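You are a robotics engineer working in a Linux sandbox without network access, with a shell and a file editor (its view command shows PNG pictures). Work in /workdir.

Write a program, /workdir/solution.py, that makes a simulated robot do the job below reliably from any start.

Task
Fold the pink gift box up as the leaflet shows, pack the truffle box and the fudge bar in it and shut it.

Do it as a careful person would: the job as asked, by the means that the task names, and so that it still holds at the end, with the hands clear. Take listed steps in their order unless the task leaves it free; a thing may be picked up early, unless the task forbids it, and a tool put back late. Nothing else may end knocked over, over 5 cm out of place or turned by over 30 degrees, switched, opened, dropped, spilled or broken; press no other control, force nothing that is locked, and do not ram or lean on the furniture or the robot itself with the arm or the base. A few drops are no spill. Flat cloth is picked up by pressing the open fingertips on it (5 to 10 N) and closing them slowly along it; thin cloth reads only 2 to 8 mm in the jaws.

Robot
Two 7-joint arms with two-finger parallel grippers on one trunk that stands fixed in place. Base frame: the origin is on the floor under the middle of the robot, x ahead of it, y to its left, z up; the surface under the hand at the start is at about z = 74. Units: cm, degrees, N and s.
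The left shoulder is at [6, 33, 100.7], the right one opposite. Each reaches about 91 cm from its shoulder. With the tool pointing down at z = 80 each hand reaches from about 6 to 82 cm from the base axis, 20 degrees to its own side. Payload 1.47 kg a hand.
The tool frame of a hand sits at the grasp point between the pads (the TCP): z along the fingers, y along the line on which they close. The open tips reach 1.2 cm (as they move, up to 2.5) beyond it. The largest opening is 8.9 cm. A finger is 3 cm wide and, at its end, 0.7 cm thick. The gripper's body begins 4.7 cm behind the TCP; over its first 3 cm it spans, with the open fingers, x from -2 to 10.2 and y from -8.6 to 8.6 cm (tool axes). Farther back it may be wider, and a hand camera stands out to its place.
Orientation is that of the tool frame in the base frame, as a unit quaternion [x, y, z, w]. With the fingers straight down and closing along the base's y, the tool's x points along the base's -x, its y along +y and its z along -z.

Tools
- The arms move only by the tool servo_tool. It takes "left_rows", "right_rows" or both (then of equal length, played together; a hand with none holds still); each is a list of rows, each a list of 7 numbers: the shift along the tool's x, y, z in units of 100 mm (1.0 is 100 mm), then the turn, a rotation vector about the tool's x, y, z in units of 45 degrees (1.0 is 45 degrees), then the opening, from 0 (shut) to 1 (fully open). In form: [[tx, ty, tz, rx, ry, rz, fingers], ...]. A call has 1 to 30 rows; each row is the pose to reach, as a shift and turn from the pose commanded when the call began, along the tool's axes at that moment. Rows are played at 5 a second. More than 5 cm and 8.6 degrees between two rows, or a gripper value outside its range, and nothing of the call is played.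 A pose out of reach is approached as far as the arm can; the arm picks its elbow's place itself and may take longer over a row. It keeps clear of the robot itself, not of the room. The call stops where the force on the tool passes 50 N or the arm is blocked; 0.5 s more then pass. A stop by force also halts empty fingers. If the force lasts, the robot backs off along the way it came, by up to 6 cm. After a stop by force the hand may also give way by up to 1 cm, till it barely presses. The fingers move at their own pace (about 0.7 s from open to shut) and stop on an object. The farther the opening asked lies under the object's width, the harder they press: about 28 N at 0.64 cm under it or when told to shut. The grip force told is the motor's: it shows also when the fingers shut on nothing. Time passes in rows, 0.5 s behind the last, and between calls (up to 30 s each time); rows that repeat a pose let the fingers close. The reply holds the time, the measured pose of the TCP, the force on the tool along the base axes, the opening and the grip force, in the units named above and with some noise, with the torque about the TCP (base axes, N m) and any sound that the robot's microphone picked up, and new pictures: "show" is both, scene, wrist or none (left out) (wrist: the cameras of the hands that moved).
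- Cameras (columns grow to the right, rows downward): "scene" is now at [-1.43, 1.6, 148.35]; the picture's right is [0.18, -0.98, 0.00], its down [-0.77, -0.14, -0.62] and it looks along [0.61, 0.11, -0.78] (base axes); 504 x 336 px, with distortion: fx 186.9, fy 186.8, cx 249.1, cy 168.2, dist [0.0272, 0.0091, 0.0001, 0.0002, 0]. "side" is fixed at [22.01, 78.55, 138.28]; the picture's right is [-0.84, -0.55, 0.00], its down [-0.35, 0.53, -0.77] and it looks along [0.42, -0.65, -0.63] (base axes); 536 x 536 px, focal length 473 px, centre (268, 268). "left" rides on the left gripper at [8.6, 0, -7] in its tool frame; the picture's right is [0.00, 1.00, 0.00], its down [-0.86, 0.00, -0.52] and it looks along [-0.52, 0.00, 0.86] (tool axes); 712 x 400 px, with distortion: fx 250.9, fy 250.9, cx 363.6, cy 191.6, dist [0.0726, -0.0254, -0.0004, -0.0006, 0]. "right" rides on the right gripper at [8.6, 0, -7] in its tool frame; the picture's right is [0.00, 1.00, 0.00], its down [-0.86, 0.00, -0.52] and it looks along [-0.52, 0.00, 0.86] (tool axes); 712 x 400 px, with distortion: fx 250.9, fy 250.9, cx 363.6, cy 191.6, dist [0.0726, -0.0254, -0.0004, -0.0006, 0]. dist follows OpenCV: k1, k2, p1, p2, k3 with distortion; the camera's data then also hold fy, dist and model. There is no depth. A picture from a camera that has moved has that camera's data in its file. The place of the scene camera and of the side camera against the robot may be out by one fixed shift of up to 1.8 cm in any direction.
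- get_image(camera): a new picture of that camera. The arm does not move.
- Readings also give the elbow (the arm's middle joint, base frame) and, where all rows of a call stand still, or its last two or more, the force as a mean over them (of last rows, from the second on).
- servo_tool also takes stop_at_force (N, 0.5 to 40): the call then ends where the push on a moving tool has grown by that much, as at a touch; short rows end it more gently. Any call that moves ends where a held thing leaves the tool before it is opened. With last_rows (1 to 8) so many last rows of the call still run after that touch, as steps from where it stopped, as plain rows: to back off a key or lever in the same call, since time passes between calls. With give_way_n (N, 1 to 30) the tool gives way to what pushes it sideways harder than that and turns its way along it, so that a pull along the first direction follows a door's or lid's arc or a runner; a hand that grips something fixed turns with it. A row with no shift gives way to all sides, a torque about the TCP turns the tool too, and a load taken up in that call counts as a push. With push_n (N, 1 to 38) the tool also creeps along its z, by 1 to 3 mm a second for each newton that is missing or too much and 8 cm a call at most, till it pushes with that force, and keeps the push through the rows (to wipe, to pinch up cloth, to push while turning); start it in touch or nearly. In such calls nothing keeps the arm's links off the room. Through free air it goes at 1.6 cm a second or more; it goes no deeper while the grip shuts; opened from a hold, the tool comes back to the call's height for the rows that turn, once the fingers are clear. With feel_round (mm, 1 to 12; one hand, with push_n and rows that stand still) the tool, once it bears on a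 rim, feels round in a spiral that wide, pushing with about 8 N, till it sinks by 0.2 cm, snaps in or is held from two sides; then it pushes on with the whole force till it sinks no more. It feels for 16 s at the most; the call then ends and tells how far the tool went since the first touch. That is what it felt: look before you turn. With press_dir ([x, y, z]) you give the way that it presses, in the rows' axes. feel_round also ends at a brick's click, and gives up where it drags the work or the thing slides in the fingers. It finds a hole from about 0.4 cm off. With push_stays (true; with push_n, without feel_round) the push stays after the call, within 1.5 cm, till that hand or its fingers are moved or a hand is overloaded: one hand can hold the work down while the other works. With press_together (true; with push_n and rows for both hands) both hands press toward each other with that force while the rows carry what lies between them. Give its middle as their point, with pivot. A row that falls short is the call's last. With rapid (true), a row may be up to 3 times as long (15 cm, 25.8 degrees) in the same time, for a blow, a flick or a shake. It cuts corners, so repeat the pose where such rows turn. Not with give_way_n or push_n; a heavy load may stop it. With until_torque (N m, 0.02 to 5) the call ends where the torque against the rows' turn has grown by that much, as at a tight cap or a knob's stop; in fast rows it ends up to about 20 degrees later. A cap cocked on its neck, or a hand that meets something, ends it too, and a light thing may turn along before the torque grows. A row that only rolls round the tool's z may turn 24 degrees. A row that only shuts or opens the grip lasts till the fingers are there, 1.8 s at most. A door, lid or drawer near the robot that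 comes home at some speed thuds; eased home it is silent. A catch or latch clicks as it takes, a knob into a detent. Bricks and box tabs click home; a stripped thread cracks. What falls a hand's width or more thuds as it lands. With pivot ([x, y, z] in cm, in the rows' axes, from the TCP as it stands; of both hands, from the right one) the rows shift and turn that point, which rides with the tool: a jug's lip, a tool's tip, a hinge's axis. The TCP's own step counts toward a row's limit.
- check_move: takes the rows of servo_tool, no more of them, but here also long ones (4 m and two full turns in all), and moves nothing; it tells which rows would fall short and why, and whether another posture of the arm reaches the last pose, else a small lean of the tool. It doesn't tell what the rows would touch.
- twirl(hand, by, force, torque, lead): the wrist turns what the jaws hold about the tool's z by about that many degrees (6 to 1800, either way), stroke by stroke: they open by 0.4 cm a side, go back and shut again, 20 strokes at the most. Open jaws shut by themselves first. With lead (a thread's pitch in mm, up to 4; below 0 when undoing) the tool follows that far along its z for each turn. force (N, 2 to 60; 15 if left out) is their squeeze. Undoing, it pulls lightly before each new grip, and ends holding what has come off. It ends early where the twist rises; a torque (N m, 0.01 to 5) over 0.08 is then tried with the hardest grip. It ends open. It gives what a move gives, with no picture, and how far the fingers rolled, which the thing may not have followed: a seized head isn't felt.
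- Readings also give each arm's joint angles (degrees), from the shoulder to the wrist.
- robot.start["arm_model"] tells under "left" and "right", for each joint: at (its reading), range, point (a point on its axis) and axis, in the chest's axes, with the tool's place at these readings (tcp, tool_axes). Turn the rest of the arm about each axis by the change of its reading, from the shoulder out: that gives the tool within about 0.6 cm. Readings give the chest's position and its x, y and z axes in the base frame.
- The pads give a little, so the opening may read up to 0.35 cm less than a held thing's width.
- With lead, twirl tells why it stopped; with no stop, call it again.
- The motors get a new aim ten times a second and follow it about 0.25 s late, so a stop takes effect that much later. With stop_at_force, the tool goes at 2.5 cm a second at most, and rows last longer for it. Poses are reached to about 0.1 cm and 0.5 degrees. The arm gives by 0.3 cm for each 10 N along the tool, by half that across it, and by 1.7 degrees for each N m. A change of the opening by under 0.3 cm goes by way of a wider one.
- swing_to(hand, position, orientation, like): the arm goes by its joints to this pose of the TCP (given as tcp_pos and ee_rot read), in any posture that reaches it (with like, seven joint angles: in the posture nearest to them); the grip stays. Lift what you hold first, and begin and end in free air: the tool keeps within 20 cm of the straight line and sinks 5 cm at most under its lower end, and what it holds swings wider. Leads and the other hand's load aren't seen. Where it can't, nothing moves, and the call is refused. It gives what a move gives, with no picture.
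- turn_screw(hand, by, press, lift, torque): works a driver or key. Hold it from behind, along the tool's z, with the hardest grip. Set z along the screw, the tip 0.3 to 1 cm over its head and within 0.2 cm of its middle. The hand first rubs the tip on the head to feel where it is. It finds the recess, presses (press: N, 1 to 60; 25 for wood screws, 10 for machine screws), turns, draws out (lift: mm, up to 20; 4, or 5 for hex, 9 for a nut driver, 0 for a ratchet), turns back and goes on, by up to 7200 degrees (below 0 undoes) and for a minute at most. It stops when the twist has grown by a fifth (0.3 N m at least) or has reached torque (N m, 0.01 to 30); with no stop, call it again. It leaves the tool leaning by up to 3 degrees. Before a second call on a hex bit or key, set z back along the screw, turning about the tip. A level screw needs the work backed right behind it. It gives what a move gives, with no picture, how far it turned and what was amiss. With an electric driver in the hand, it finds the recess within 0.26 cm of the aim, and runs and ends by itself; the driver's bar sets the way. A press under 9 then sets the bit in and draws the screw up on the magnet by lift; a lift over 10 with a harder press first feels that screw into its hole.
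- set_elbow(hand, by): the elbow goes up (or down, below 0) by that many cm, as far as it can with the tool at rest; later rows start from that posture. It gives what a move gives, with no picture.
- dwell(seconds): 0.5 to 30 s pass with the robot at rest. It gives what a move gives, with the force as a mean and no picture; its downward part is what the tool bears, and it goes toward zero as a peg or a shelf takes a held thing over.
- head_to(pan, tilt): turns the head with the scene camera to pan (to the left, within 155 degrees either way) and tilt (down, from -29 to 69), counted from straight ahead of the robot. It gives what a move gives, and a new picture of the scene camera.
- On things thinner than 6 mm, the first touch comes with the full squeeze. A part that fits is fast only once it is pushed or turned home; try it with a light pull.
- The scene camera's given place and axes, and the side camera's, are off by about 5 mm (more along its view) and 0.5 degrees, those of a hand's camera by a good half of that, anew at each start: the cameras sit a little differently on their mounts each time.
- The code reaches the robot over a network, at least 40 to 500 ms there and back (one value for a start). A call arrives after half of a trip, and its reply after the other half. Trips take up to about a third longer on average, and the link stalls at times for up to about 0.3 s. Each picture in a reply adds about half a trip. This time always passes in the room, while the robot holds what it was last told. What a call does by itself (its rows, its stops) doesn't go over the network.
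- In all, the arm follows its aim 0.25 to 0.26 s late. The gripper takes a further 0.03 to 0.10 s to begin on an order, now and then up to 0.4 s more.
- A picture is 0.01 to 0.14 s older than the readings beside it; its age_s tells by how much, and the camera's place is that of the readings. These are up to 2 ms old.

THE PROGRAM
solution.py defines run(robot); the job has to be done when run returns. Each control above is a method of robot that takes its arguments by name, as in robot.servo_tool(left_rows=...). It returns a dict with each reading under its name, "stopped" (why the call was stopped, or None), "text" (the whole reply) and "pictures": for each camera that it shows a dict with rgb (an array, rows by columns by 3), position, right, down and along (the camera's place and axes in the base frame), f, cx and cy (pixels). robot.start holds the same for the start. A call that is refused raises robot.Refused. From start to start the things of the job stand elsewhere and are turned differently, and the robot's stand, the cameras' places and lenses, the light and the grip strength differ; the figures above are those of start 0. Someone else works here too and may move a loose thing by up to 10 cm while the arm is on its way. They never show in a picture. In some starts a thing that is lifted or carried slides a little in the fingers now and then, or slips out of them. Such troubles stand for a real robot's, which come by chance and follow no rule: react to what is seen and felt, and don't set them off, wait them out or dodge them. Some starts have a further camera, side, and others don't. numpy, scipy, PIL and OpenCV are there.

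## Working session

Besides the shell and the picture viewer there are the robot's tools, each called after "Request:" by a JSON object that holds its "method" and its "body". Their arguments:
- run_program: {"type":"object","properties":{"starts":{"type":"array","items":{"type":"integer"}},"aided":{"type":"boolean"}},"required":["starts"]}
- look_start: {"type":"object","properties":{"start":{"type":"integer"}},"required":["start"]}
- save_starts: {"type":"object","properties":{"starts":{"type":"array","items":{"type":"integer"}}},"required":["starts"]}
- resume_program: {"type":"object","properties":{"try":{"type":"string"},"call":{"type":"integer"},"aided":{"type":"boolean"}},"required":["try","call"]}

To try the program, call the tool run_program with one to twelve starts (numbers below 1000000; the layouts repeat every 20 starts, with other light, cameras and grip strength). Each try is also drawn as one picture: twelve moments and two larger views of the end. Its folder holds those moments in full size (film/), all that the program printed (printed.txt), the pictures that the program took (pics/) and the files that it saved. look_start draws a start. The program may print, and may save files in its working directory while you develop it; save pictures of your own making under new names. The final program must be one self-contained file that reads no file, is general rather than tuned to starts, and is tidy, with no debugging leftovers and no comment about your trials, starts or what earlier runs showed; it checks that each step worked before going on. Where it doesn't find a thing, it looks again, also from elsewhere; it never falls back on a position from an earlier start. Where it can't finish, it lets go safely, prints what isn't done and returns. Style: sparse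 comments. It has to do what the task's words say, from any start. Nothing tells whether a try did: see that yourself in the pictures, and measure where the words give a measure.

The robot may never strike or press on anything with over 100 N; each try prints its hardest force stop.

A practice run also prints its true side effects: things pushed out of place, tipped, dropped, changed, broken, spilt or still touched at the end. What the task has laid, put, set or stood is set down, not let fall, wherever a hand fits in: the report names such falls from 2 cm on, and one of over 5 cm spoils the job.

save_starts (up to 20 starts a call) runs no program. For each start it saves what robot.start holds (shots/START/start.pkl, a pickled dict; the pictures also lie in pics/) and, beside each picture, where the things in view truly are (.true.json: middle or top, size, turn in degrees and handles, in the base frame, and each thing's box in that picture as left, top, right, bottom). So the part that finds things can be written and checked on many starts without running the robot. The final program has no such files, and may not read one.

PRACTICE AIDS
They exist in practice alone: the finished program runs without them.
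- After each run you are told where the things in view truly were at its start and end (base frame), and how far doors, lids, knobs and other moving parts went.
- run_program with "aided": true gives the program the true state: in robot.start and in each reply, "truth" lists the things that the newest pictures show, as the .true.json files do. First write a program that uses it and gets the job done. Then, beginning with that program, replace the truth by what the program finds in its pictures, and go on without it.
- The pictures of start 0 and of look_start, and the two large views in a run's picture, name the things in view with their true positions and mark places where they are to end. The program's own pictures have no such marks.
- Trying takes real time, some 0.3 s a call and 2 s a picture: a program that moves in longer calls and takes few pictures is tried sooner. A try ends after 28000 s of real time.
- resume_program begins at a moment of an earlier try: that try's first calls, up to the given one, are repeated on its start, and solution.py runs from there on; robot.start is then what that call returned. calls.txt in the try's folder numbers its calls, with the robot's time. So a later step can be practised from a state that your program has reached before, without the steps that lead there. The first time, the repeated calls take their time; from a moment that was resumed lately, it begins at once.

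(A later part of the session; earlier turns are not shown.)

```bash
cd /workdir/dev; wc -l *.py | tail -40; cat mk; cat main.py
```

```text
   147 geom.py
    72 grips.py
    85 kin.py
   150 lid.py
    60 main.py
    38 mimic.py
   142 motion.py
   169 pack.py
    17 pic.py
   201 sides.py
    15 t10.py
    20 t11.py
    10 t12.py
    16 t13.py
    21 t14.py
    11 t15.py
    14 t16.py
    13 t17.py
     9 t18.py
    16 t19.py
    14 t20.py
    12 t21.py
    15 t22.py
    18 t3.py
    17 t4.py
    24 t5.py
    17 t6.py
    17 t7.py
    50 t8.py
    19 t9.py
   111 table.py
    25 tools.py
    14 vt.py
   218 walls.py
   156 work.py
    32 x1.py
    93 x2.py
    24 x3.py
    18 x4.py
  2762 total
#!/bin/bash
cd /workdir/dev; printf "\n\nUNTIL = ${1:-99}\n" > /tmp/until.py
./build.sh base.py kin.py motion.py geom.py eyes.py table.py work.py grips.py walls.py sides.py pack.py lid.py main.py aid.py x2.py /tmp/until.py $2


TRIES = 4


class Step:
    """A part of the job, how to tell that it is done, and the shapes that it may leave the box in."""

    def __init__(self, words, act, done, *shapes):
        self.words, self.act, self.done, self.shapes = words, act, done, shapes


def both_sides(box, *parts):
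    return min(box[f"{side} {part}"] for side in HANDS for part in parts)


STEPS = [Step("finding the flat box", survey, lambda job: job.table is not None),
         Step("folding the front wall up", raise_front, lambda job: job.box["front"] > 70, sweep("front")),
         Step("folding the back wall up", raise_back, lambda job: job.box["back"] > 55, sweep("back")),
         Step("folding the ears in", fold_ears, lambda job: both_sides(job.box, "front ear", "back ear") > 60),
         Step("folding the side walls up", raise_sides, lambda job: both_sides(job.box, "outer") > 30, *map(flap_shapes, HANDS)),
         *[Step(f"rolling the {side} wall in", partial(roll_side, side=side), lambda job, side=side: side + " inner" in job.settled,
                sweep("back"), flap_shapes(side)) for side in ("right", "left")],
         *[Step(f"packing the {name}", partial(pack, name=name), lambda job, name=name: name in job.packed) for name in SWEETS],
         Step("shutting the lid", close_up, lambda job: is_shut(job.box), LID_SHAPES, sweep("left wing"), sweep("right wing"))]


def draw_back(job):
    """Let go, and take the hands away from the box."""
    for hand in HANDS:
        job.arms.resync(hand)
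    job.arms.go({hand: [q.but(w=max(q.w, job.arms.width(hand) + 2))] * 3 for hand, q in job.arms.aim.items()})
    for hand, (back, up) in product(HANDS if job.table else (), ((5, 5), (0, 9))):
        with suppress(Stop):
            if not job.parked(hand):
                job.park(hand, back, up)


def attempt(job, step):
    for tries in range(TRIES):
        try:
            if tries and job.table:
                job.see({}, *step.shapes, cameras=list(job.mounts))
            if not step.done(job):
                step.act(job)
            if step.done(job):
                return True
            print(f"{step.words}: it did not work")
        except (Stop, job.robot.Refused) as trouble:
            print(f"{step.words}: {trouble}")
            draw_back(job)
    return False


def run(robot):
    job = Job(robot)
    for k, step in enumerate(STEPS):
        if not attempt(job, step):
            return print("Not done:", ", ".join(rest.words for rest in STEPS[k:]))
    print("The box is folded, packed and shut.")
```

```bash
cd /workdir/dev; cat base.py work.py grips.py
```

```text
import re
from contextlib import contextmanager, suppress
from functools import partial
from itertools import product
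import numpy as np
import cv2
from scipy.spatial.transform import Rotation as Rot

HANDS = ("left", "right")
MAX_OPEN = 8.9
UP = np.array([0.0, 0.0, 1.0])


def unit(v):
    v = np.asarray(v, float)
    return v / np.linalg.norm(v)


def rot(axis, deg):
    return cv2.Rodrigues(unit(axis) * np.radians(deg))[0]


def frame(z, x=None, y=None):
    z = unit(z)
    if x is not None:
        x = unit(np.asarray(x, float) - z * np.dot(x, z))
        return np.column_stack([x, np.cross(z, x), z])
    y = unit(np.asarray(y, float) - z * np.dot(y, z))
    return np.column_stack([np.cross(y, z), y, z])


def angle_between(Ra, Rb):
    return np.degrees(np.linalg.norm(Rot.from_matrix(Ra.T @ Rb).as_rotvec()))


class Camera:
    def __init__(self, pic):
        self.rgb = pic.get("rgb")
        self.pos = np.array(pic["position"], float)
        self.R = np.column_stack([pic["right"], pic["down"], pic["along"]]).astype(float)
        self.K = np.array([[pic["f"], 0, pic["cx"]], [0, pic.get("fy", pic["f"]), pic["cy"]], [0, 0, 1.0]])
        self.dist = np.array(pic.get("dist", np.zeros(5)), float)

    def project(self, pts):
        q = (np.asarray(pts, float) - self.pos) @ self.R
        depth = q[..., 2]
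        x, y = q[..., 0] / np.maximum(depth, 1e-3), q[..., 1] / np.maximum(depth, 1e-3)
        r2 = np.minimum(x * x + y * y, 3.2)
        k1, k2, p1, p2, k3 = self.dist
        g = 1 + r2 * (k1 + r2 * (k2 + r2 * k3))
        xd = x * g + 2 * p1 * x * y + p2 * (r2 + 2 * x * x)
        yd = y * g + p1 * (r2 + 2 * y * y) + 2 * p2 * x * y
        uv = np.stack([self.K[0, 0] * xd + self.K[0, 2], self.K[1, 1] * yd + self.K[1, 2]], -1)
        return np.where(depth[..., None] > 1.0, uv, -1e4)

    def rays(self, uv):
        uv = np.asarray(uv, float).reshape(-1, 1, 2)
        n = cv2.undistortPoints(uv, self.K, self.dist).reshape(-1, 2)
        return np.column_stack([n, np.ones(len(n))]) @ self.R.T

    def on_plane(self, uv, z):
        d = self.rays(uv)
        return self.pos + d * ((z - self.pos[2]) / d[:, 2])[:, None]


JOINT_GIVE = np.array([3e-6, 2e-5, 8e-6, 8e-6, 5e-5, 3e-5, 5e-5])
OTHER = {"left": "right", "right": "left"}
MIDDLE = np.array([0.0, 5.5, 0.0])
TABLE_HEIGHT = 74.0


class Job:
    """The arms, the cameras and what is known of the box. Poses given to its methods are in the box's frame."""

    def __init__(self, robot):
        self.robot, self.arms = robot, Arms(robot)
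        self.mounts = {name: np.zeros(6) for name in (*HANDS, "scene")}
        self.casts = {name: np.zeros(2) for name in self.mounts}
        self.box, self.table, self.settled, self.packed = None, None, set(), {}

    def view(self, name):
        view = View(name, self.robot.get_image(camera=name)["pictures"][name], self.mounts[name], self.casts[name])
        view.overlook([shape for hand in HANDS for shape in hand_shapes(self.arms.pose(hand))]
                      + [self.box.at(list(product((u - 2.6, u + 2.6), (-6, 6), (CARD, CARD + SWEET[2])))) for u in self.packed.values()])
        return view

    def refit(self, views, box):
        return fit(views, box, {name: 4.0 for name in box.angles if name not in self.settled})

    def read(self, views, box, changed, shapes):
        judge = Judge(views, box)
        box = scanned = self.refit(views, box.folded(**changed))
        for guesses in (*shapes, *map(sweep, changed)):
            scanned = judge.scan(scanned, guesses)
        if scanned.angles != box.angles:
            box = max(box, self.refit(views, scanned), key=judge.score)
        return box, judge.trusts(box)

    def see(self, changed={}, *shapes, cameras=HANDS, reach=(12, 24)):
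        """Find the box anew, with the creases that were changed and the other shapes it may have; returns how far it had moved."""
        old, views = self.box, [self.view(name) for name in cameras]
        box, sure = self.read(views, old, changed, shapes)
        if not sure:
            views += [self.view(name) for name in self.mounts if name not in cameras]
            judge = Judge(views, old)
            found = self.read(views, search(views, old.folded(**changed), *reach, 1.5), changed, shapes)[0]
            box = max(box, found, key=judge.score)
            if not judge.trusts(box):
                box = max(box, self.read(views, find_box(views, box), changed, shapes)[0], key=judge.score)
                if not judge.trusts(box, 0.1):
                    raise Stop("the box is not to be seen as it should be")
        self.box = box
        return np.linalg.norm(box.o - old.o) + abs(wrapped(box.yaw - old.yaw)) / 4

    def move(self, hand, path, **options):
        self.move_both({hand: [path] if isinstance(path, Pose) else path}, **options)

    def move_both(self, paths, **options):
        self.arms.must({hand: [self.box.pose(q) for q in path] for hand, path in paths.items()}, **options)

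    def here(self, hand):
        aim = self.arms.aim[hand]
        return Pose(self.box.local(aim.p), self.box.R.T @ aim.R, aim.w)

    def prepare(self, hand, path):
        """With the hand at its lookout, get the arm ready for a path and for the way back."""
        if self.parked(hand):
            way = [self.box.pose(q) for q in (path[0].back(5), *path, path[-1].back(5))]
            self.arms.prepare(hand, way, [way[-1].but(p=self.lookout(hand).p)])

    def way(self, a, b):
        """From one pose in the room to another, over the lid if that stands in between."""
        rim = self.box.at(outline(self.box))
        gaps = np.linalg.norm(np.linspace(a.p, b.p, 12)[:, None] - rim[rim[:, 2] > self.box.o[2] + 13], axis=-1).min(1, initial=99)
        over = [q.but(p=[*q.p[:2], rim[:, 2].max() + 9]) for q in (a, b)]
        return over * bool(gaps.min() < min(7, gaps[0] - 2, gaps[-1] - 2)) + [b, b]

    def hover(self, hand, pose, back=6.0, up=5.0):
        self.arms.must({hand: self.way(self.arms.aim[hand], self.box.pose(pose.back(back).moved(up * UP)))}, cm=4.8, deg=8.4)

    def approach(self, aim, back=6.0, up=5.0):
        """Hover short of the poses that aim gives for the box, until the box is seen to stay where it is."""
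        for _ in range(3):
            for hand, pose in aim(self.box).items():
                self.hover(hand, pose, back, up)
            if self.see() < 1.5:
                return aim(self.box)
        raise Stop("the box does not stay in its place")

    def lookout(self, hand):
        """A pose on the hand's own side, clear of the box, from which its camera sees the box."""
        side = -SIGN[hand]
        x, y, z = self.box.o
        far = Pose([np.clip(x - 4, 36, 52), y + 26 * side, z + 22], leaning([0, side], 55), MAX_OPEN)
        near = Pose(far.p - [0, 5 * side, 0], leaning([0, side], 35), MAX_OPEN)
        return far.towards(near, min(1, self.table.overreach(far.p, far.R[:, 2]) / 11))

    def park(self, hand, back=6.0, up=5.0):
        q, goal = self.arms.aim[hand].back(back), self.lookout(hand)
        end = goal if angle_between(q.R, goal.R) < 68 else goal.but(R=q.R)
        self.arms.go({hand: [q, q.moved(up * UP), *self.way(q.moved(up * UP), end)]}, cm=4.8, deg=8.4)
        if np.linalg.norm(self.arms.aim[hand].p - goal.p) > 12:
            raise Stop(f"the {hand} hand could not be drawn back")
        if angle_between(self.arms.aim[hand].R, goal.R) > 1 or self.arms.awkward(hand, goal, 35):
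            self.arms.swing(hand, goal)

    def parked(self, hand):
        return np.linalg.norm(self.arms.aim[hand].p - self.lookout(hand).p) < 4

    def park_both(self):
        for hand in HANDS:
            if not self.parked(hand):
                self.park(hand)

    def give(self, hand):
        jacobian = self.arms.chain[hand].forward(np.radians(self.arms.joints(hand)))[2][:3]
        return (jacobian * JOINT_GIVE) @ jacobian.T

    def press(self, hands, force):
        """Bear straight down, making up for the way the arms give."""
        arms, felt = self.arms, {h: np.zeros(3) for h in hands}
        for _ in range(4):
            arms.must({h: [arms.aim[h].moved(-0.85 * self.give(h) @ (force * UP - felt[h]))] * 5 for h in hands})
            felt = {h: arms.force(h) for h in hands}
            if all(abs(f[2] - force) < 0.15 * force + 0.5 and np.linalg.norm(f[:2]) < 0.1 * force + 0.7 for f in felt.values()):
                break

    @contextmanager
    def holding_down(self, hand, pose, force=18.0):
        self.move(hand, [pose.moved([0, 0, 1.5]), pose.moved([0, 0, 0.4]), pose, pose])
        rest = self.arms.aim[hand]
        self.press([hand], force)
        yield
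        self.arms.must({hand: [rest, rest, rest.moved(0.5 * UP), rest.moved(2 * UP)]})


def survey(job):
    """Find the blank, learn from it how the cameras sit, and map the table."""
    arms, job.box = job.arms, Box(0, 0, TABLE_HEIGHT, 0)
    views = [View(name, job.robot.start["pictures"][name], cast=job.casts[name]) for name in job.mounts]
    calibrate(job, views)
    table = Table(views, job.box, arms.chain)
    for k, (dx, dy, height, turn, lean) in enumerate(((-6, 15, 18, 125, 0), (-4, 26, 21, 70, 50), (0, 15, 16, 20, 20))):
        poses = {}
        for hand in HANDS:
            side, shoulder = -SIGN[hand], arms.chain[hand].shoulder * [1, 1, 0]
            out = (job.box.at(MIDDLE) + [dx, side * dy, 0] - shoulder) * [1, 1, 0]
            p, R = shoulder + unit(out) * np.clip(np.linalg.norm(out), 38, 60), leaning(-rot(UP, -side * turn) @ out, lean)
            poses[hand] = Pose(p + [0, -min(table.overreach(p, R[:, 2]), 12), TABLE_HEIGHT + height], R, MAX_OPEN)
            if k == 0:
                arms.swing(hand, poses[hand])
        if k > 0:
            arms.go({hand: [pose] * 4 for hand, pose in poses.items()}, cm=4.8, deg=8.4)
        views += [job.view(name) for name in (job.mounts if k == 1 else HANDS)]
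    calibrate(job, views)
    job.box = fit(views, job.box, {}, job.mounts, (9, 6, 4, 3, 2, 2, 2, 2))
    if not Judge(views, job.box).trusts(job.box):
        raise Stop("the flat box was not found")
    job.table = Table(views, job.box, arms.chain)


def astride(box, name, side, u, lean, w=0.0):
    """Fingers on both sides of an upright panel, leaning along it toward one side."""
    crease, end = box.crease(name, (u, PANELS[name][1][1])), np.array([SIGN[side], 0, 0])
    up, (cos, sin) = crease.along(box[name]), (np.cos(np.radians(lean)), np.sin(np.radians(lean)))
    return finger_at(crease.at(box[name], 3.4 if name == "front" else 9.0), frame(-up * cos - end * sin, x=up * sin - end * cos)).but(w=w)


class Grip:
    """One hand's hold on the front wall or the lid."""

    def __init__(self, hand, name, u, lean, side=None):
        self.hand, self.name, self.u, self.lean, self.side = hand, name, u, lean, side or hand

    def pose(self, box, w=0.0):
        return astride(box, self.name, self.side, self.u, self.lean, w)

    def take(self, job, **angles):
        q = job.approach(lambda box: {self.hand: self.pose(box, 4.0 if self.name == "front" else 7.0)}, 7.5, 2)[self.hand]
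        job.move(self.hand, [q.back(7.5), q, q] + [q.but(w=0)] * 3, cm=2.5)
        if not 0.1 < job.arms.width(self.hand) < 0.8:
            raise Stop(f"the {self.hand} hand missed the card")
        self.set(job, **angles)

    def set(self, job, **angles):
        """Bring the held panels to these angles and bear on them a little."""
        way = [job.box.folded(**{k: job.box[k] * (1 - s) + a * s for k, a in angles.items()}) for s in (0.25, 0.5, 0.75, 1, 1, 1)]
        job.move(self.hand, [self.pose(b).moved(-0.12 * UP) for b in way], cm=1.5, deg=4)
        job.box = way[-1]

    def leave(self, job):
        job.move(self.hand, [job.here(self.hand).but(w=4.5)] * 3)
        job.park(self.hand, 8, 3)


FRONT_GRIP = {hand: Grip(hand, "front", 5 * SIGN[hand], 35) for hand in HANDS}
LID_GRIP = Grip("left", "lid", -8.8, 84)
CARRY_GRIPS = [Grip(hand, "front", u, lean) for hand, u, lean in product(HANDS, (4, -4), (0, 20))]


def plan_carry(job, goal, grips):
    """The grip and the way, clear of other things, that bring the box farthest toward its goal."""
    box, table, best = job.box.folded(front=88), job.table, (np.inf,)
    rim, base, held = outline(box), flat(PANELS["base"][3]), [grip.pose(box) for grip in grips]
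    for dx, dy in product((0, -5), (0, 4, 8, 12, 17)):
        way = [Box(*(box.o + s * (goal.o - box.o) + np.array([dx, dy, 0]) * np.sin(np.pi * s)), box.yaw + s * wrapped(goal.yaw - box.yaw), box.angles)
               for s in np.linspace(0, 1, 13)]
        room, foot = table.room(np.array([b.at(rim) for b in way])), np.array([b.at(base)[:, 0].min() for b in way])
        lack = 5 * np.maximum(0, min(2.5, room[0]) - room) + 2 * np.maximum(0, min(table.edge, foot[0]) - foot)
        for grip, q in zip(grips, held):
            strain = [table.strain(grip.hand, b.at(q.p)[None], b.R @ q.R[:, 2])[0] for b in way]
            worst = np.maximum.accumulate(lack + strain) + 0.03 * np.hypot(dx, dy) + 0.2 * (grip.u < 0) + 0.5 * (grip.hand == "left")
            best = min(best, *((worst[n] + (12 - n) / 2, grip, way[:n + 1]) for n in (12, 9, 6, 4)), key=lambda c: c[0])
    return best[1:]


def bring(job, stage, slack=1.0):
    """Slide the box by its front wall to a good place for the next work."""
    for _ in range(3):
        goal, worse = job.table.best_place(stage, job.box)
        if worse < slack:
            return
        rest, grip = job.box["front"], plan_carry(job, goal, CARRY_GRIPS)[0]
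        grip.take(job, front=88)
        way, q = plan_carry(job, goal, [grip])[1], job.here(grip.hand)
        if job.arms.go({grip.hand: [b.pose(q.moved(0.25 * UP)) for b in way] + [way[-1].pose(q)] * 2}, cm=2, deg=4):
            job.box = way[-1]
        grip.leave(job)
        job.box = job.box.folded(front=rest)
        job.park_both()
        job.see(reach=(12, 45))
```

```bash
cd /workdir/dev; cat motion.py table.py pack.py
```

```text
class Stop(Exception):
    pass


class Pose:
    def __init__(self, p, R, w):
        self.p, self.R, self.w = np.array(p, float), np.array(R, float), float(w)

    def but(self, p=None, R=None, w=None):
        return Pose(self.p if p is None else p, self.R if R is None else R, self.w if w is None else w)

    def moved(self, d):
        return self.but(p=self.p + np.asarray(d, float))

    def back(self, cm):
        return self.moved(-cm * self.R[:, 2])

    def towards(self, other, s):
        turn = Rot.from_matrix(self.R.T @ other.R).as_rotvec()
        return Pose(self.p + s * (other.p - self.p), self.R @ Rot.from_rotvec(s * turn).as_matrix(),
                    self.w + s * (other.w - self.w))


class Arms:
    def __init__(self, robot):
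        self.robot, self.last, self.clicks = robot, robot.start, 0
        self.chain = {h: Chain(robot.start, h) for h in HANDS}
        self.aim = {h: self.pose(h) for h in HANDS}

    def pose(self, h):
        r = self.last
        return Pose(r[h + "_tcp_pos"], Rot.from_quat(r[h + "_ee_rot"]).as_matrix(), r[h + "_gripper_width"])

    def width(self, h):
        return self.last[h + "_gripper_width"]

    def force(self, h):
        return np.array(self.last.get(h + "_mean force", self.last[h + "_wrist_force"]), float)

    def joints(self, h):
        return np.array(self.last[h + "_joint angles"], float)

    def resync(self, h):
        self.aim[h] = self.pose(h).but(w=self.aim[h].w)

    def rows(self, h, poses):
        a = self.aim[h]
        return [[*map(float, a.R.T @ (q.p - a.p) / 10),
                 *map(float, np.degrees(Rot.from_matrix(a.R.T @ q.R).as_rotvec()) / 45),
                 float(np.clip(q.w / MAX_OPEN, 0, 1))] for q in poses]

    def densify(self, paths, cm, deg):
        n = max(len(v) for v in paths.values())
        paths = {h: list(v) + [v[-1]] * (n - len(v)) for h, v in paths.items()}
        out = {h: [] for h in paths}
        prev = {h: self.aim[h] for h in paths}
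        for i in range(n):
            parts = max(max(np.linalg.norm(v[i].p - prev[h].p) / cm, angle_between(prev[h].R, v[i].R) / deg)
                        for h, v in paths.items())
            parts = max(1, int(np.ceil(parts - 1e-6)))
            for h, v in paths.items():
                out[h] += [prev[h].towards(v[i], (k + 1) / parts) for k in range(parts)]
                prev[h] = v[i]
        return out

    def play(self, paths, **options):
        self.last = self.robot.servo_tool(**{h + "_rows": self.rows(h, v) for h, v in paths.items()}, **options)
        self.aim.update({h: v[-1] for h, v in paths.items()})
        self.clicks += str(self.last.get("heard", "")).count("click")

    def trim(self, h):
        """In free air, the measured pose shows how far the robot's own aim has drifted from the one kept here."""
        if np.linalg.norm(self.force(h)) < 1.5:
            pose = self.pose(h).but(w=self.aim[h].w)
            self.aim[h] = self.aim[h].towards(pose, 0.4 if np.linalg.norm(pose.p - self.aim[h].p) < 0.45 else 1)

    def short(self, h):
        miss = np.linalg.norm(self.pose(h).p - self.aim[h].p) + angle_between(self.pose(h).R, self.aim[h].R) / 4
        return h + " hand out of reach" in self.last["text"] and miss > 1.2

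    def go(self, paths, cm=4.5, deg=8.0, carrying=False, **options):
        """Follow the paths; False where the move was stopped or fell short."""
        dense, elbows = self.densify({h: [v] if isinstance(v, Pose) else v for h, v in paths.items()}, cm, deg), [8]
        while len(next(iter(dense.values()))):
            n = min(30, len(next(iter(dense.values()))))
            while n > 1 and any(angle_between(self.aim[h].R, q.R) > 150 for h, v in dense.items() for q in v[:n]):
                n -= 1
            resting = {h: [q] for h, q in self.aim.items()}
            self.play({h: v[:n] for h, v in dense.items()}, **options)
            stopped, text, short = self.last["stopped"] or "", self.last["text"], list(filter(self.short, dense))
            if not (stopped or short):
                dense = {h: v[n:] for h, v in dense.items()}
                continue
            for h in HANDS if stopped else short:
                self.resync(h)
            row = re.search(r"row (\d+)", stopped or text[text.index("out of reach"):])
            if row and "held thing left" in stopped and not carrying:
                n = int(row.group(1))
            elif row and not stopped and "robot's body" in text and elbows:
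                n, self.last = int(row.group(1)) - 1, self.robot.set_elbow(hand=short[0], by=elbows.pop())
            else:
                return False
            dense = self.densify({**resting, **{h: v[n:] or v[-1:] for h, v in dense.items()}}, cm, deg)
        for h in paths:
            self.trim(h)
        return True

    def must(self, paths, **options):
        if not self.go(paths, **options):
            raise Stop(f"the {' or '.join(paths)} hand was held up")

    def swing(self, h, pose, like=None):
        goal = dict(hand=h, position=pose.p.tolist(), orientation=Rot.from_matrix(pose.R).as_quat().tolist())
        for wish in (dict(like=np.degrees(self.chain[h].posture(pose)[0] if like is None else like).tolist()), {}):
            with suppress(self.robot.Refused):
                self.last = self.robot.swing_to(**goal, **wish)
                self.aim[h] = pose.but(w=self.aim[h].w)
                if self.last["stopped"]:
                    self.resync(h)
                break
        self.must({h: [pose] * 2})

    def prepare(self, h, path, after=()):
        """In free air, turn the elbow to where the path can be followed smoothly."""
        counts = [len(self.densify({h: part}, 4.8, 8.4)[h]) for part in (path[:1], path)]
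        rate = partial(self.chain[h].roughness, poses=self.densify({h: [*path, *after]}, 4.8, 8.4)[h], work=range(*counts))
        now = rate(np.radians(self.joints(h)))
        if now > 25:
            cost, q = min(((rate(q) + 3 * far, q) for far, q in self.chain[h].swivels(self.aim[h])), key=lambda c: c[0])
            if cost < 0.6 * now:
                self.swing(h, self.aim[h], q)

    def travel(self, h, pose):
        """Through free air: straight where the arm's posture stays much the same, else by its joints."""
        if not self.awkward(h, pose) and self.go({h: [pose] * 2}, cm=4.8, deg=8.4) and not self.awkward(h, pose, 35):
            return
        self.swing(h, pose)

    def awkward(self, h, pose, most=110):
        return np.abs(np.degrees(self.chain[h].posture(pose)[0]) - self.joints(h)).max() > most


CARD_TONE = (0.34, 0.0)
GRID = np.stack(np.meshgrid(np.arange(0.0, 120), np.arange(-70.0, 110), indexing="ij"), -1)


def disc(size):
    return cv2.getStructuringElement(cv2.MORPH_ELLIPSE, (size, size))


def find_box(views, like):
    """The box, wherever the most pink lies on the table."""
    cells = flat(GRID, like.o[2])
    pink = np.sum([sample(view.evidence, view.project(cells)) for view in views], 0)
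    x, y = GRID[np.unravel_index(cv2.GaussianBlur(np.maximum(pink, 0), (0, 0), 10).argmax(), pink.shape)]
    rough = search(views, Box(x, y, like.o[2], 0, like.angles), 18, 180, 3)
    return fit(views, search(views, rough, 4, 12, 1), {})


def colour_cast(views, blank):
    """How far the card's colour in these pictures is from its own."""
    tones = np.concatenate([sample(np.dstack([v.red, v.blue, v.pink]), v.project(blank.at(FACE_POINT))) for v in views])
    tones = tones[tones[:, 2] > 0.6, :2]
    return np.median(tones, 0) - CARD_TONE if len(tones) > 30 else np.zeros(2)


def calibrate(job, views):
    """Find the blank, and take each camera's colour cast from it."""
    job.box = find_box(views, job.box)
    for name in job.mounts:
        own = [view for view in views if view.name == name]
        job.casts[name] = job.casts[name] + colour_cast(own, job.box)
        for view in own:
            view.set_cast(job.casts[name])


def distances(free):
    free = np.uint8(free)
    return cv2.distanceTransform(free, cv2.DIST_L2, 5) - cv2.distanceTransform(1 - free, cv2.DIST_L2, 5)


def rising(lack):
    return np.maximum(0, lack) * (1 + lack / 2)


def outline(box):
    R, t = placed(box)
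    return box.local(np.einsum("nij,nj->ni", R[EDGE_PANEL], EDGE_POINT) + t[EDGE_PANEL])[::4]


class Stage:
    """What some of the work asks of the box's place: poses of the hands, and points that must be on the table."""

    def __init__(self, liked, turns, shape, poses, footing):
        self.liked, self.turns, self.poses, self.footing = liked, turns, poses, flat(footing)
        self.rim = outline(shape)


class Table:
    """The near edge, the left end at the wall, and how far each place is from anything that is not bare wood."""

    def __init__(self, views, blank, chains):
        self.z, self.chains = blank.o[2], chains
        cells = flat(GRID, self.z)
        steep = [np.linalg.norm(cells - view.pos, axis=-1) < 2.2 * (view.pos[2] - self.z) for view in views]
        bare = np.max([sample(view.wood, view.project(cells)) * near for view, near in zip(views, steep)], 0) > 0.5
        under = cv2.dilate(np.uint8(label_at(blank.local(cells)[..., :2]) >= 0), disc(3))
        bare = cv2.morphologyEx(np.uint8(bare) | under, cv2.MORPH_CLOSE, disc(3))
        parts = cv2.connectedComponents(cv2.morphologyEx(bare, cv2.MORPH_OPEN, disc(9)))[1]
        self.free = parts == np.bincount(parts[under > 0]).argmax()
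        self.edge = float(np.median(self.free.argmax(0)[self.free.any(0)])) + 1
        self.wall = GRID[0, -1, 1] - np.percentile(self.free[self.free.any(1), ::-1].argmax(1), 25)
        outline = cv2.convexHull(cv2.findNonZero(np.uint8(self.free)))
        self.top = cv2.fillPoly(np.zeros(self.free.shape, np.float32), [outline], 1) * (GRID[..., 0] < self.edge + 52)
        # Only the leaflet, at the back of the table, stands higher than the sweets on their slab.
        self.low, self.high = (distances(self.free | (GRID[..., 0] < self.edge + depth)) for depth in (3, 48))

    def holds(self, points):
        return sample(self.top, (points[..., :2] - GRID[0, 0])[..., ::-1])

    def room(self, points):
        cells = (points[..., :2] - GRID[0, 0])[..., ::-1]
        return np.where(points[..., 2] < self.z + 6, sample(self.low, cells, -9.0), sample(self.high, cells, -9.0)).min(-1)

    def overreach(self, points, along):
        """By how much the wrist is too near the wall, with the tool at these points."""
        return np.maximum(0, (points - WRIST * along)[..., 1] + 9 - self.wall)

    def strain(self, hand, points, along):
        return self.chains[hand].strain(points, along) + rising(self.overreach(points, along))

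    def cost(self, stage, spots, yaw):
        def at(points):
            return spots[:, None] + np.asarray(points) @ rot(UP, yaw).T

        lack = 2 * np.maximum(0, 2.5 - self.room(at(stage.rim)))
        lack += 4 * np.maximum(0, self.edge + 2 - at(stage.footing)[..., 0].min(1))
        for hand, q in stage.poses:
            z = q.R[:, 2]
            fingers = at([q.p + 2 * z + s * (q.w / 2 + 1) * q.R[:, 1] for s in (-1, 1)])
            lack += rising(3.5 - self.room(fingers)) + np.maximum(0, 9 - self.room(at([q.p - 12 * z, q.p - 25 * z]))) / 2
            lack += self.strain(hand, at([q.p])[:, 0], rot(UP, yaw) @ z)
        return lack + 0.05 * np.linalg.norm(spots[:, :2] - stage.liked[:2], axis=1) + 0.04 * abs(wrapped(yaw - stage.liked[2]))

    def best_place(self, stage, box):
        """The best place for the work, and how much worse the box stands now."""
        spots = flat(list(product(np.arange(34.0, 72), np.arange(0.0, 48))), self.z)
        costs = np.array([self.cost(stage, spots, yaw) for yaw in stage.turns])
        i, j = np.unravel_index(costs.argmin(), costs.shape)
        askew = max(0, min(abs(wrapped(box.yaw - yaw)) for yaw in stage.turns) - 7)
        return Box(*spots[j], stage.turns[i], box.angles), self.cost(stage, box.o[None], box.yaw)[0] + askew - costs.min()


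SWEETS = {"truffle box": (15, 48, 0.2), "fudge bar": (66, 105, 0.27)}
SWEET_LEAN, SLAB = 28, 1.2


def wrapper(job, view, name):
    """How much each pixel has the hue of this sweet's wrapper, which glare and shade leave as it is."""
    low, high, least = SWEETS[name]
    hue = np.degrees(np.arctan2(-view.blue, view.red))
    hands = view.cover(hand_shapes(job.arms.pose(view.name)))
    return np.float32(between(hue, low, high, 6) * between(np.hypot(view.red, view.blue), least, 9, 0.1) * ~hands)


def square(reach_cm, step):
    line = np.arange(-round(reach_cm / step), round(reach_cm / step) + 1) * step
    return flat(np.stack(np.meshgrid(line, line, indexing="ij"), -1), 0)


def stamp(yaw, step):
    out = (np.abs(square(7.5, step) @ rot(UP, yaw))[..., :2] - SWEET[:2] / 2).max(-1)
    inside, ring = between(out, -9, 0, step), between(out, 0, 1.2, step)
    return np.float32(inside / inside.sum() - ring / ring.sum())


def find_sweet(job, hand, name, near, reach_cm):
    """The middle of its underside and its turn, sought at the height of near; None where it is not seen."""
    view, yaw = job.view(hand), 0.0
    evidence = wrapper(job, view, name)
    for reach_cm, step, turns in ((reach_cm, 0.5, np.arange(0, 180, 7.5)), (1.5, 0.1, np.arange(-9, 9.1, 1.5))):
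        cells = near + square(reach_cm + 7.5, step) + SWEET[2] * UP
        image = np.float32(sample(evidence, view.project(cells)) * job.table.holds(cells))
        scores = np.array([cv2.matchTemplate(image, stamp(yaw + turn, step), cv2.TM_CCORR) for turn in turns])
        best = np.unravel_index(scores.argmax(), scores.shape)
        if step < 0.5:
            best = [np.average(index, weights=np.exp((scores - scores.max()) / 0.01)) for index in np.indices(scores.shape)]
        near, yaw = near + flat(np.array(best[1:]) * step - reach_cm, 0), yaw + np.interp(best[0], range(len(turns)), turns)
    return (near, yaw) if scores.max() > 0.3 else None


def look_for(job, name):
    z = job.table.z
    looks = [("right", Pose([52, -34, z + 27], leaning([0, -1], 38), MAX_OPEN)),
             ("right", job.box.pose(Pose([12, -7, 22], leaning([0.6, -1], 28), MAX_OPEN))),
             ("right", Pose([44, -20, z + 28], leaning([-1, -0.5], 30), MAX_OPEN)), ("left", job.lookout("left"))]
    for hand, pose in looks:
        job.arms.travel(hand, pose)
        found = find_sweet(job, hand, name, pose.p * [1, 1, 0] + (z + SLAB / 2) * UP, 45)
        if found:
            return found
    raise Stop(f"the {name} is not to be seen")


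def on_sweet(foot, toward, w=SWEET[1]):
    """Fingers astride a sweet whose underside has its middle at foot, leaning along it."""
    toward = unit([*toward[:2], 0])
    return finger_at(foot + 0.7 * toward + 0.25 * UP, leaning(toward, SWEET_LEAN), SWEET[1], x=-PAD_HALF).but(w=w)


def turn_round(shoulder, a, b):
    """From one pose to another of the same lean, turning the way the wrist allows."""
    def heading(q):
        outward = np.degrees(np.arctan2(*(q.p - shoulder)[1::-1]))
        return outward + wrapped(np.degrees(np.arctan2(q.R[1, 0], q.R[0, 0])) - outward)

    return [a.but(p=a.p + s * (b.p - a.p), R=rot(UP, s * (heading(b) - heading(a))) @ a.R) for s in np.linspace(0, 1, 7)]


def way_in(job, hand, foot, toward, u):
    """From a sweet's place over the side wall to its place in the box."""
    box, outside = job.box, job.box.local(foot)[0] > 25
    goal = box.pose(on_sweet(np.array([u, 0.3, CARD]), [0, -1], 0))
    lifted = on_sweet(np.array([*foot[:2], box.o[2] + (4 if outside else 8.8)]), toward, 0)
    way = [goal.moved(box.R @ d) for d in ((22 - u, -4, 3.7), (18 - u, -4, 8.5), (0, -2, 8.5))[0 if outside else 2:]]
    return turn_round(job.arms.chain[hand].shoulder, lifted, way[0]) + way + [goal]


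def choose_grip(job, foot, yaw, u):
    """The hand for this sweet, and the way it leans."""
    best, near_lid = (np.inf,), np.linalg.norm(foot - job.box.at([0, HALF_V, 0])) < 25
    for hand, turn in product(HANDS, (0, 180)):
        toward = rot(UP, yaw + turn)[:, 0]
        poses = [on_sweet(foot, toward), on_sweet(foot + 10 * UP, toward), way_in(job, hand, foot, toward, u)[-2]]
        cost = sum(10 * miss + odd + 5 * max(0, 0.75 - q[3]) for q, miss, odd in map(job.arms.chain[hand].posture, poses))
        best = min(best, (cost + 1.5 * (hand == "left") + 9 * near_lid * (toward @ job.box.R[:, 1]), hand, toward), key=lambda c: c[0])
    return best[1:]


def touch_down(job, hand, pose):
    """Down to the pose or to what is in the way; returns the pose just short of that."""
    job.arms.go({hand: pose}, cm=0.25, stop_at_force=3, carrying=True)
    return pose.but(p=[*pose.p[:2], job.arms.pose(hand).p[2] + 0.1])


def pick_up(job, name, foot, yaw, u):
    """Returns the hand, its pose and its way into the box."""
    arms, (hand, toward) = job.arms, choose_grip(job, foot, yaw, u)
    if hand == "left":
        arms.travel("right", Pose([42, -40, job.table.z + 27], leaning([0, -1], 38), MAX_OPEN))
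    above = on_sweet(foot + 12 * UP, toward, 6.6)
    if arms.awkward(hand, above) or angle_between(arms.aim[hand].R, above.R) > 100:
        arms.swing(hand, above if hand == "right" and job.box.local(foot)[0] > 25 else above.but(p=arms.aim[hand].p))
    across = [above.but(p=job.box.at([a, -6, 22])) for a in (-20, 24) if hand == "left"]
    arms.prepare(hand, [*across, above, on_sweet(foot, toward), *way_in(job, hand, foot, toward, u)])
    arms.must({hand: across + [above]})
    for height in (12, 6, 6, 6):
        arms.must({hand: [on_sweet(foot + height * UP, toward, 6.6)] * 2})
        found = find_sweet(job, hand, name, foot, 13)
        if not found:
            raise Stop(f"the {name} is gone")
        shift, foot, axis = np.linalg.norm(found[0] - foot), found[0], rot(UP, found[1])[:, 0]
        toward = axis * np.sign(axis @ toward)
        if shift < 1.0 and height < 12:
            break
    foot[2] = job.table.z
    arms.must({hand: [on_sweet(foot + height * UP, toward, 6.6) for height in (3.5, 3.2)]})
    q = touch_down(job, hand, on_sweet(foot - 0.2 * UP, toward, 6.6)).moved(0.25 * UP)
    foot[2] += q.p[2] - on_sweet(foot, toward).p[2]
    if foot[2] > job.table.z + SLAB + 0.9:
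        raise Stop(f"a finger came down on something by the {name}")
    arms.must({hand: [q] + [q.but(w=0)] * 4})
    if abs(arms.width(hand) - SWEET[1]) > 0.5:
        raise Stop(f"the {name} was not caught")
    return hand, q.but(w=0), way_in(job, hand, foot, toward, u)


def let_go(job, hand, pose):
    q = touch_down(job, hand, pose.moved(-0.5 * UP)).but(w=5.3)
    job.arms.must({hand: [q, q, q.moved(8 * UP)] + [q.but(w=7).moved(12 * UP)] * 2}, cm=2.5)


def put_in(job, name, hand, taken, way, u):
    arms, box, (*way, goal) = job.arms, job.box, way
    try:
        arms.must({hand: way + way[-1:]}, cm=3, carrying=True)
        if abs(arms.width(hand) - SWEET[1]) > 0.5:
            raise Stop(f"the {name} slipped out")
        held = box.at([u, 0.3 - 2, CARD + 8.5])
        found = find_sweet(job, hand, name, held, 3)
        slid = (found[0] - held) @ box.R[:, 1] if found else 0.0
        goal = goal.moved(np.clip(-slid, -1.2, 2.5) * box.R[:, 1])
        if not arms.go({hand: [goal.moved(8 * UP), goal.moved(1.2 * UP)]}, cm=1.0, stop_at_force=6, carrying=True):
            raise Stop(f"the {name} did not go in")
    except Stop:
        if arms.width(hand) > 2:
            arms.go({hand: way[::-1] + [taken.moved(UP)]}, cm=3)
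            let_go(job, hand, taken)
        raise
    let_go(job, hand, goal)


def lies_inside(box, foot, yaw):
    corners = box.local(foot + np.array(list(product((-0.5, 0.5), (-0.5, 0.5), (0,)))) * SWEET @ rot(UP, yaw).T)
    return np.abs(corners[:, 0]).max() < 9.2 and -6.0 < corners[:, 1].min() and corners[:, 1].max() < 6.9


def pack(job, name):
    job.see()
    found, hand = look_for(job, name), "right"
    if not lies_inside(job.box, *found):
        other = next(iter(job.packed.values()), 3.1)
        u = np.clip(other - 6.2 * np.sign(other), -5.5, 5.5)
        hand, taken, way = pick_up(job, name, *found, u)
        put_in(job, name, hand, taken, way, u)
        job.see(cameras=[hand])
        found = find_sweet(job, hand, name, job.box.at([0, 0, CARD]), 12)
    if found and lies_inside(job.box, *found):
        job.packed[name] = job.box.local(found[0])[0]
    job.park_both()
```

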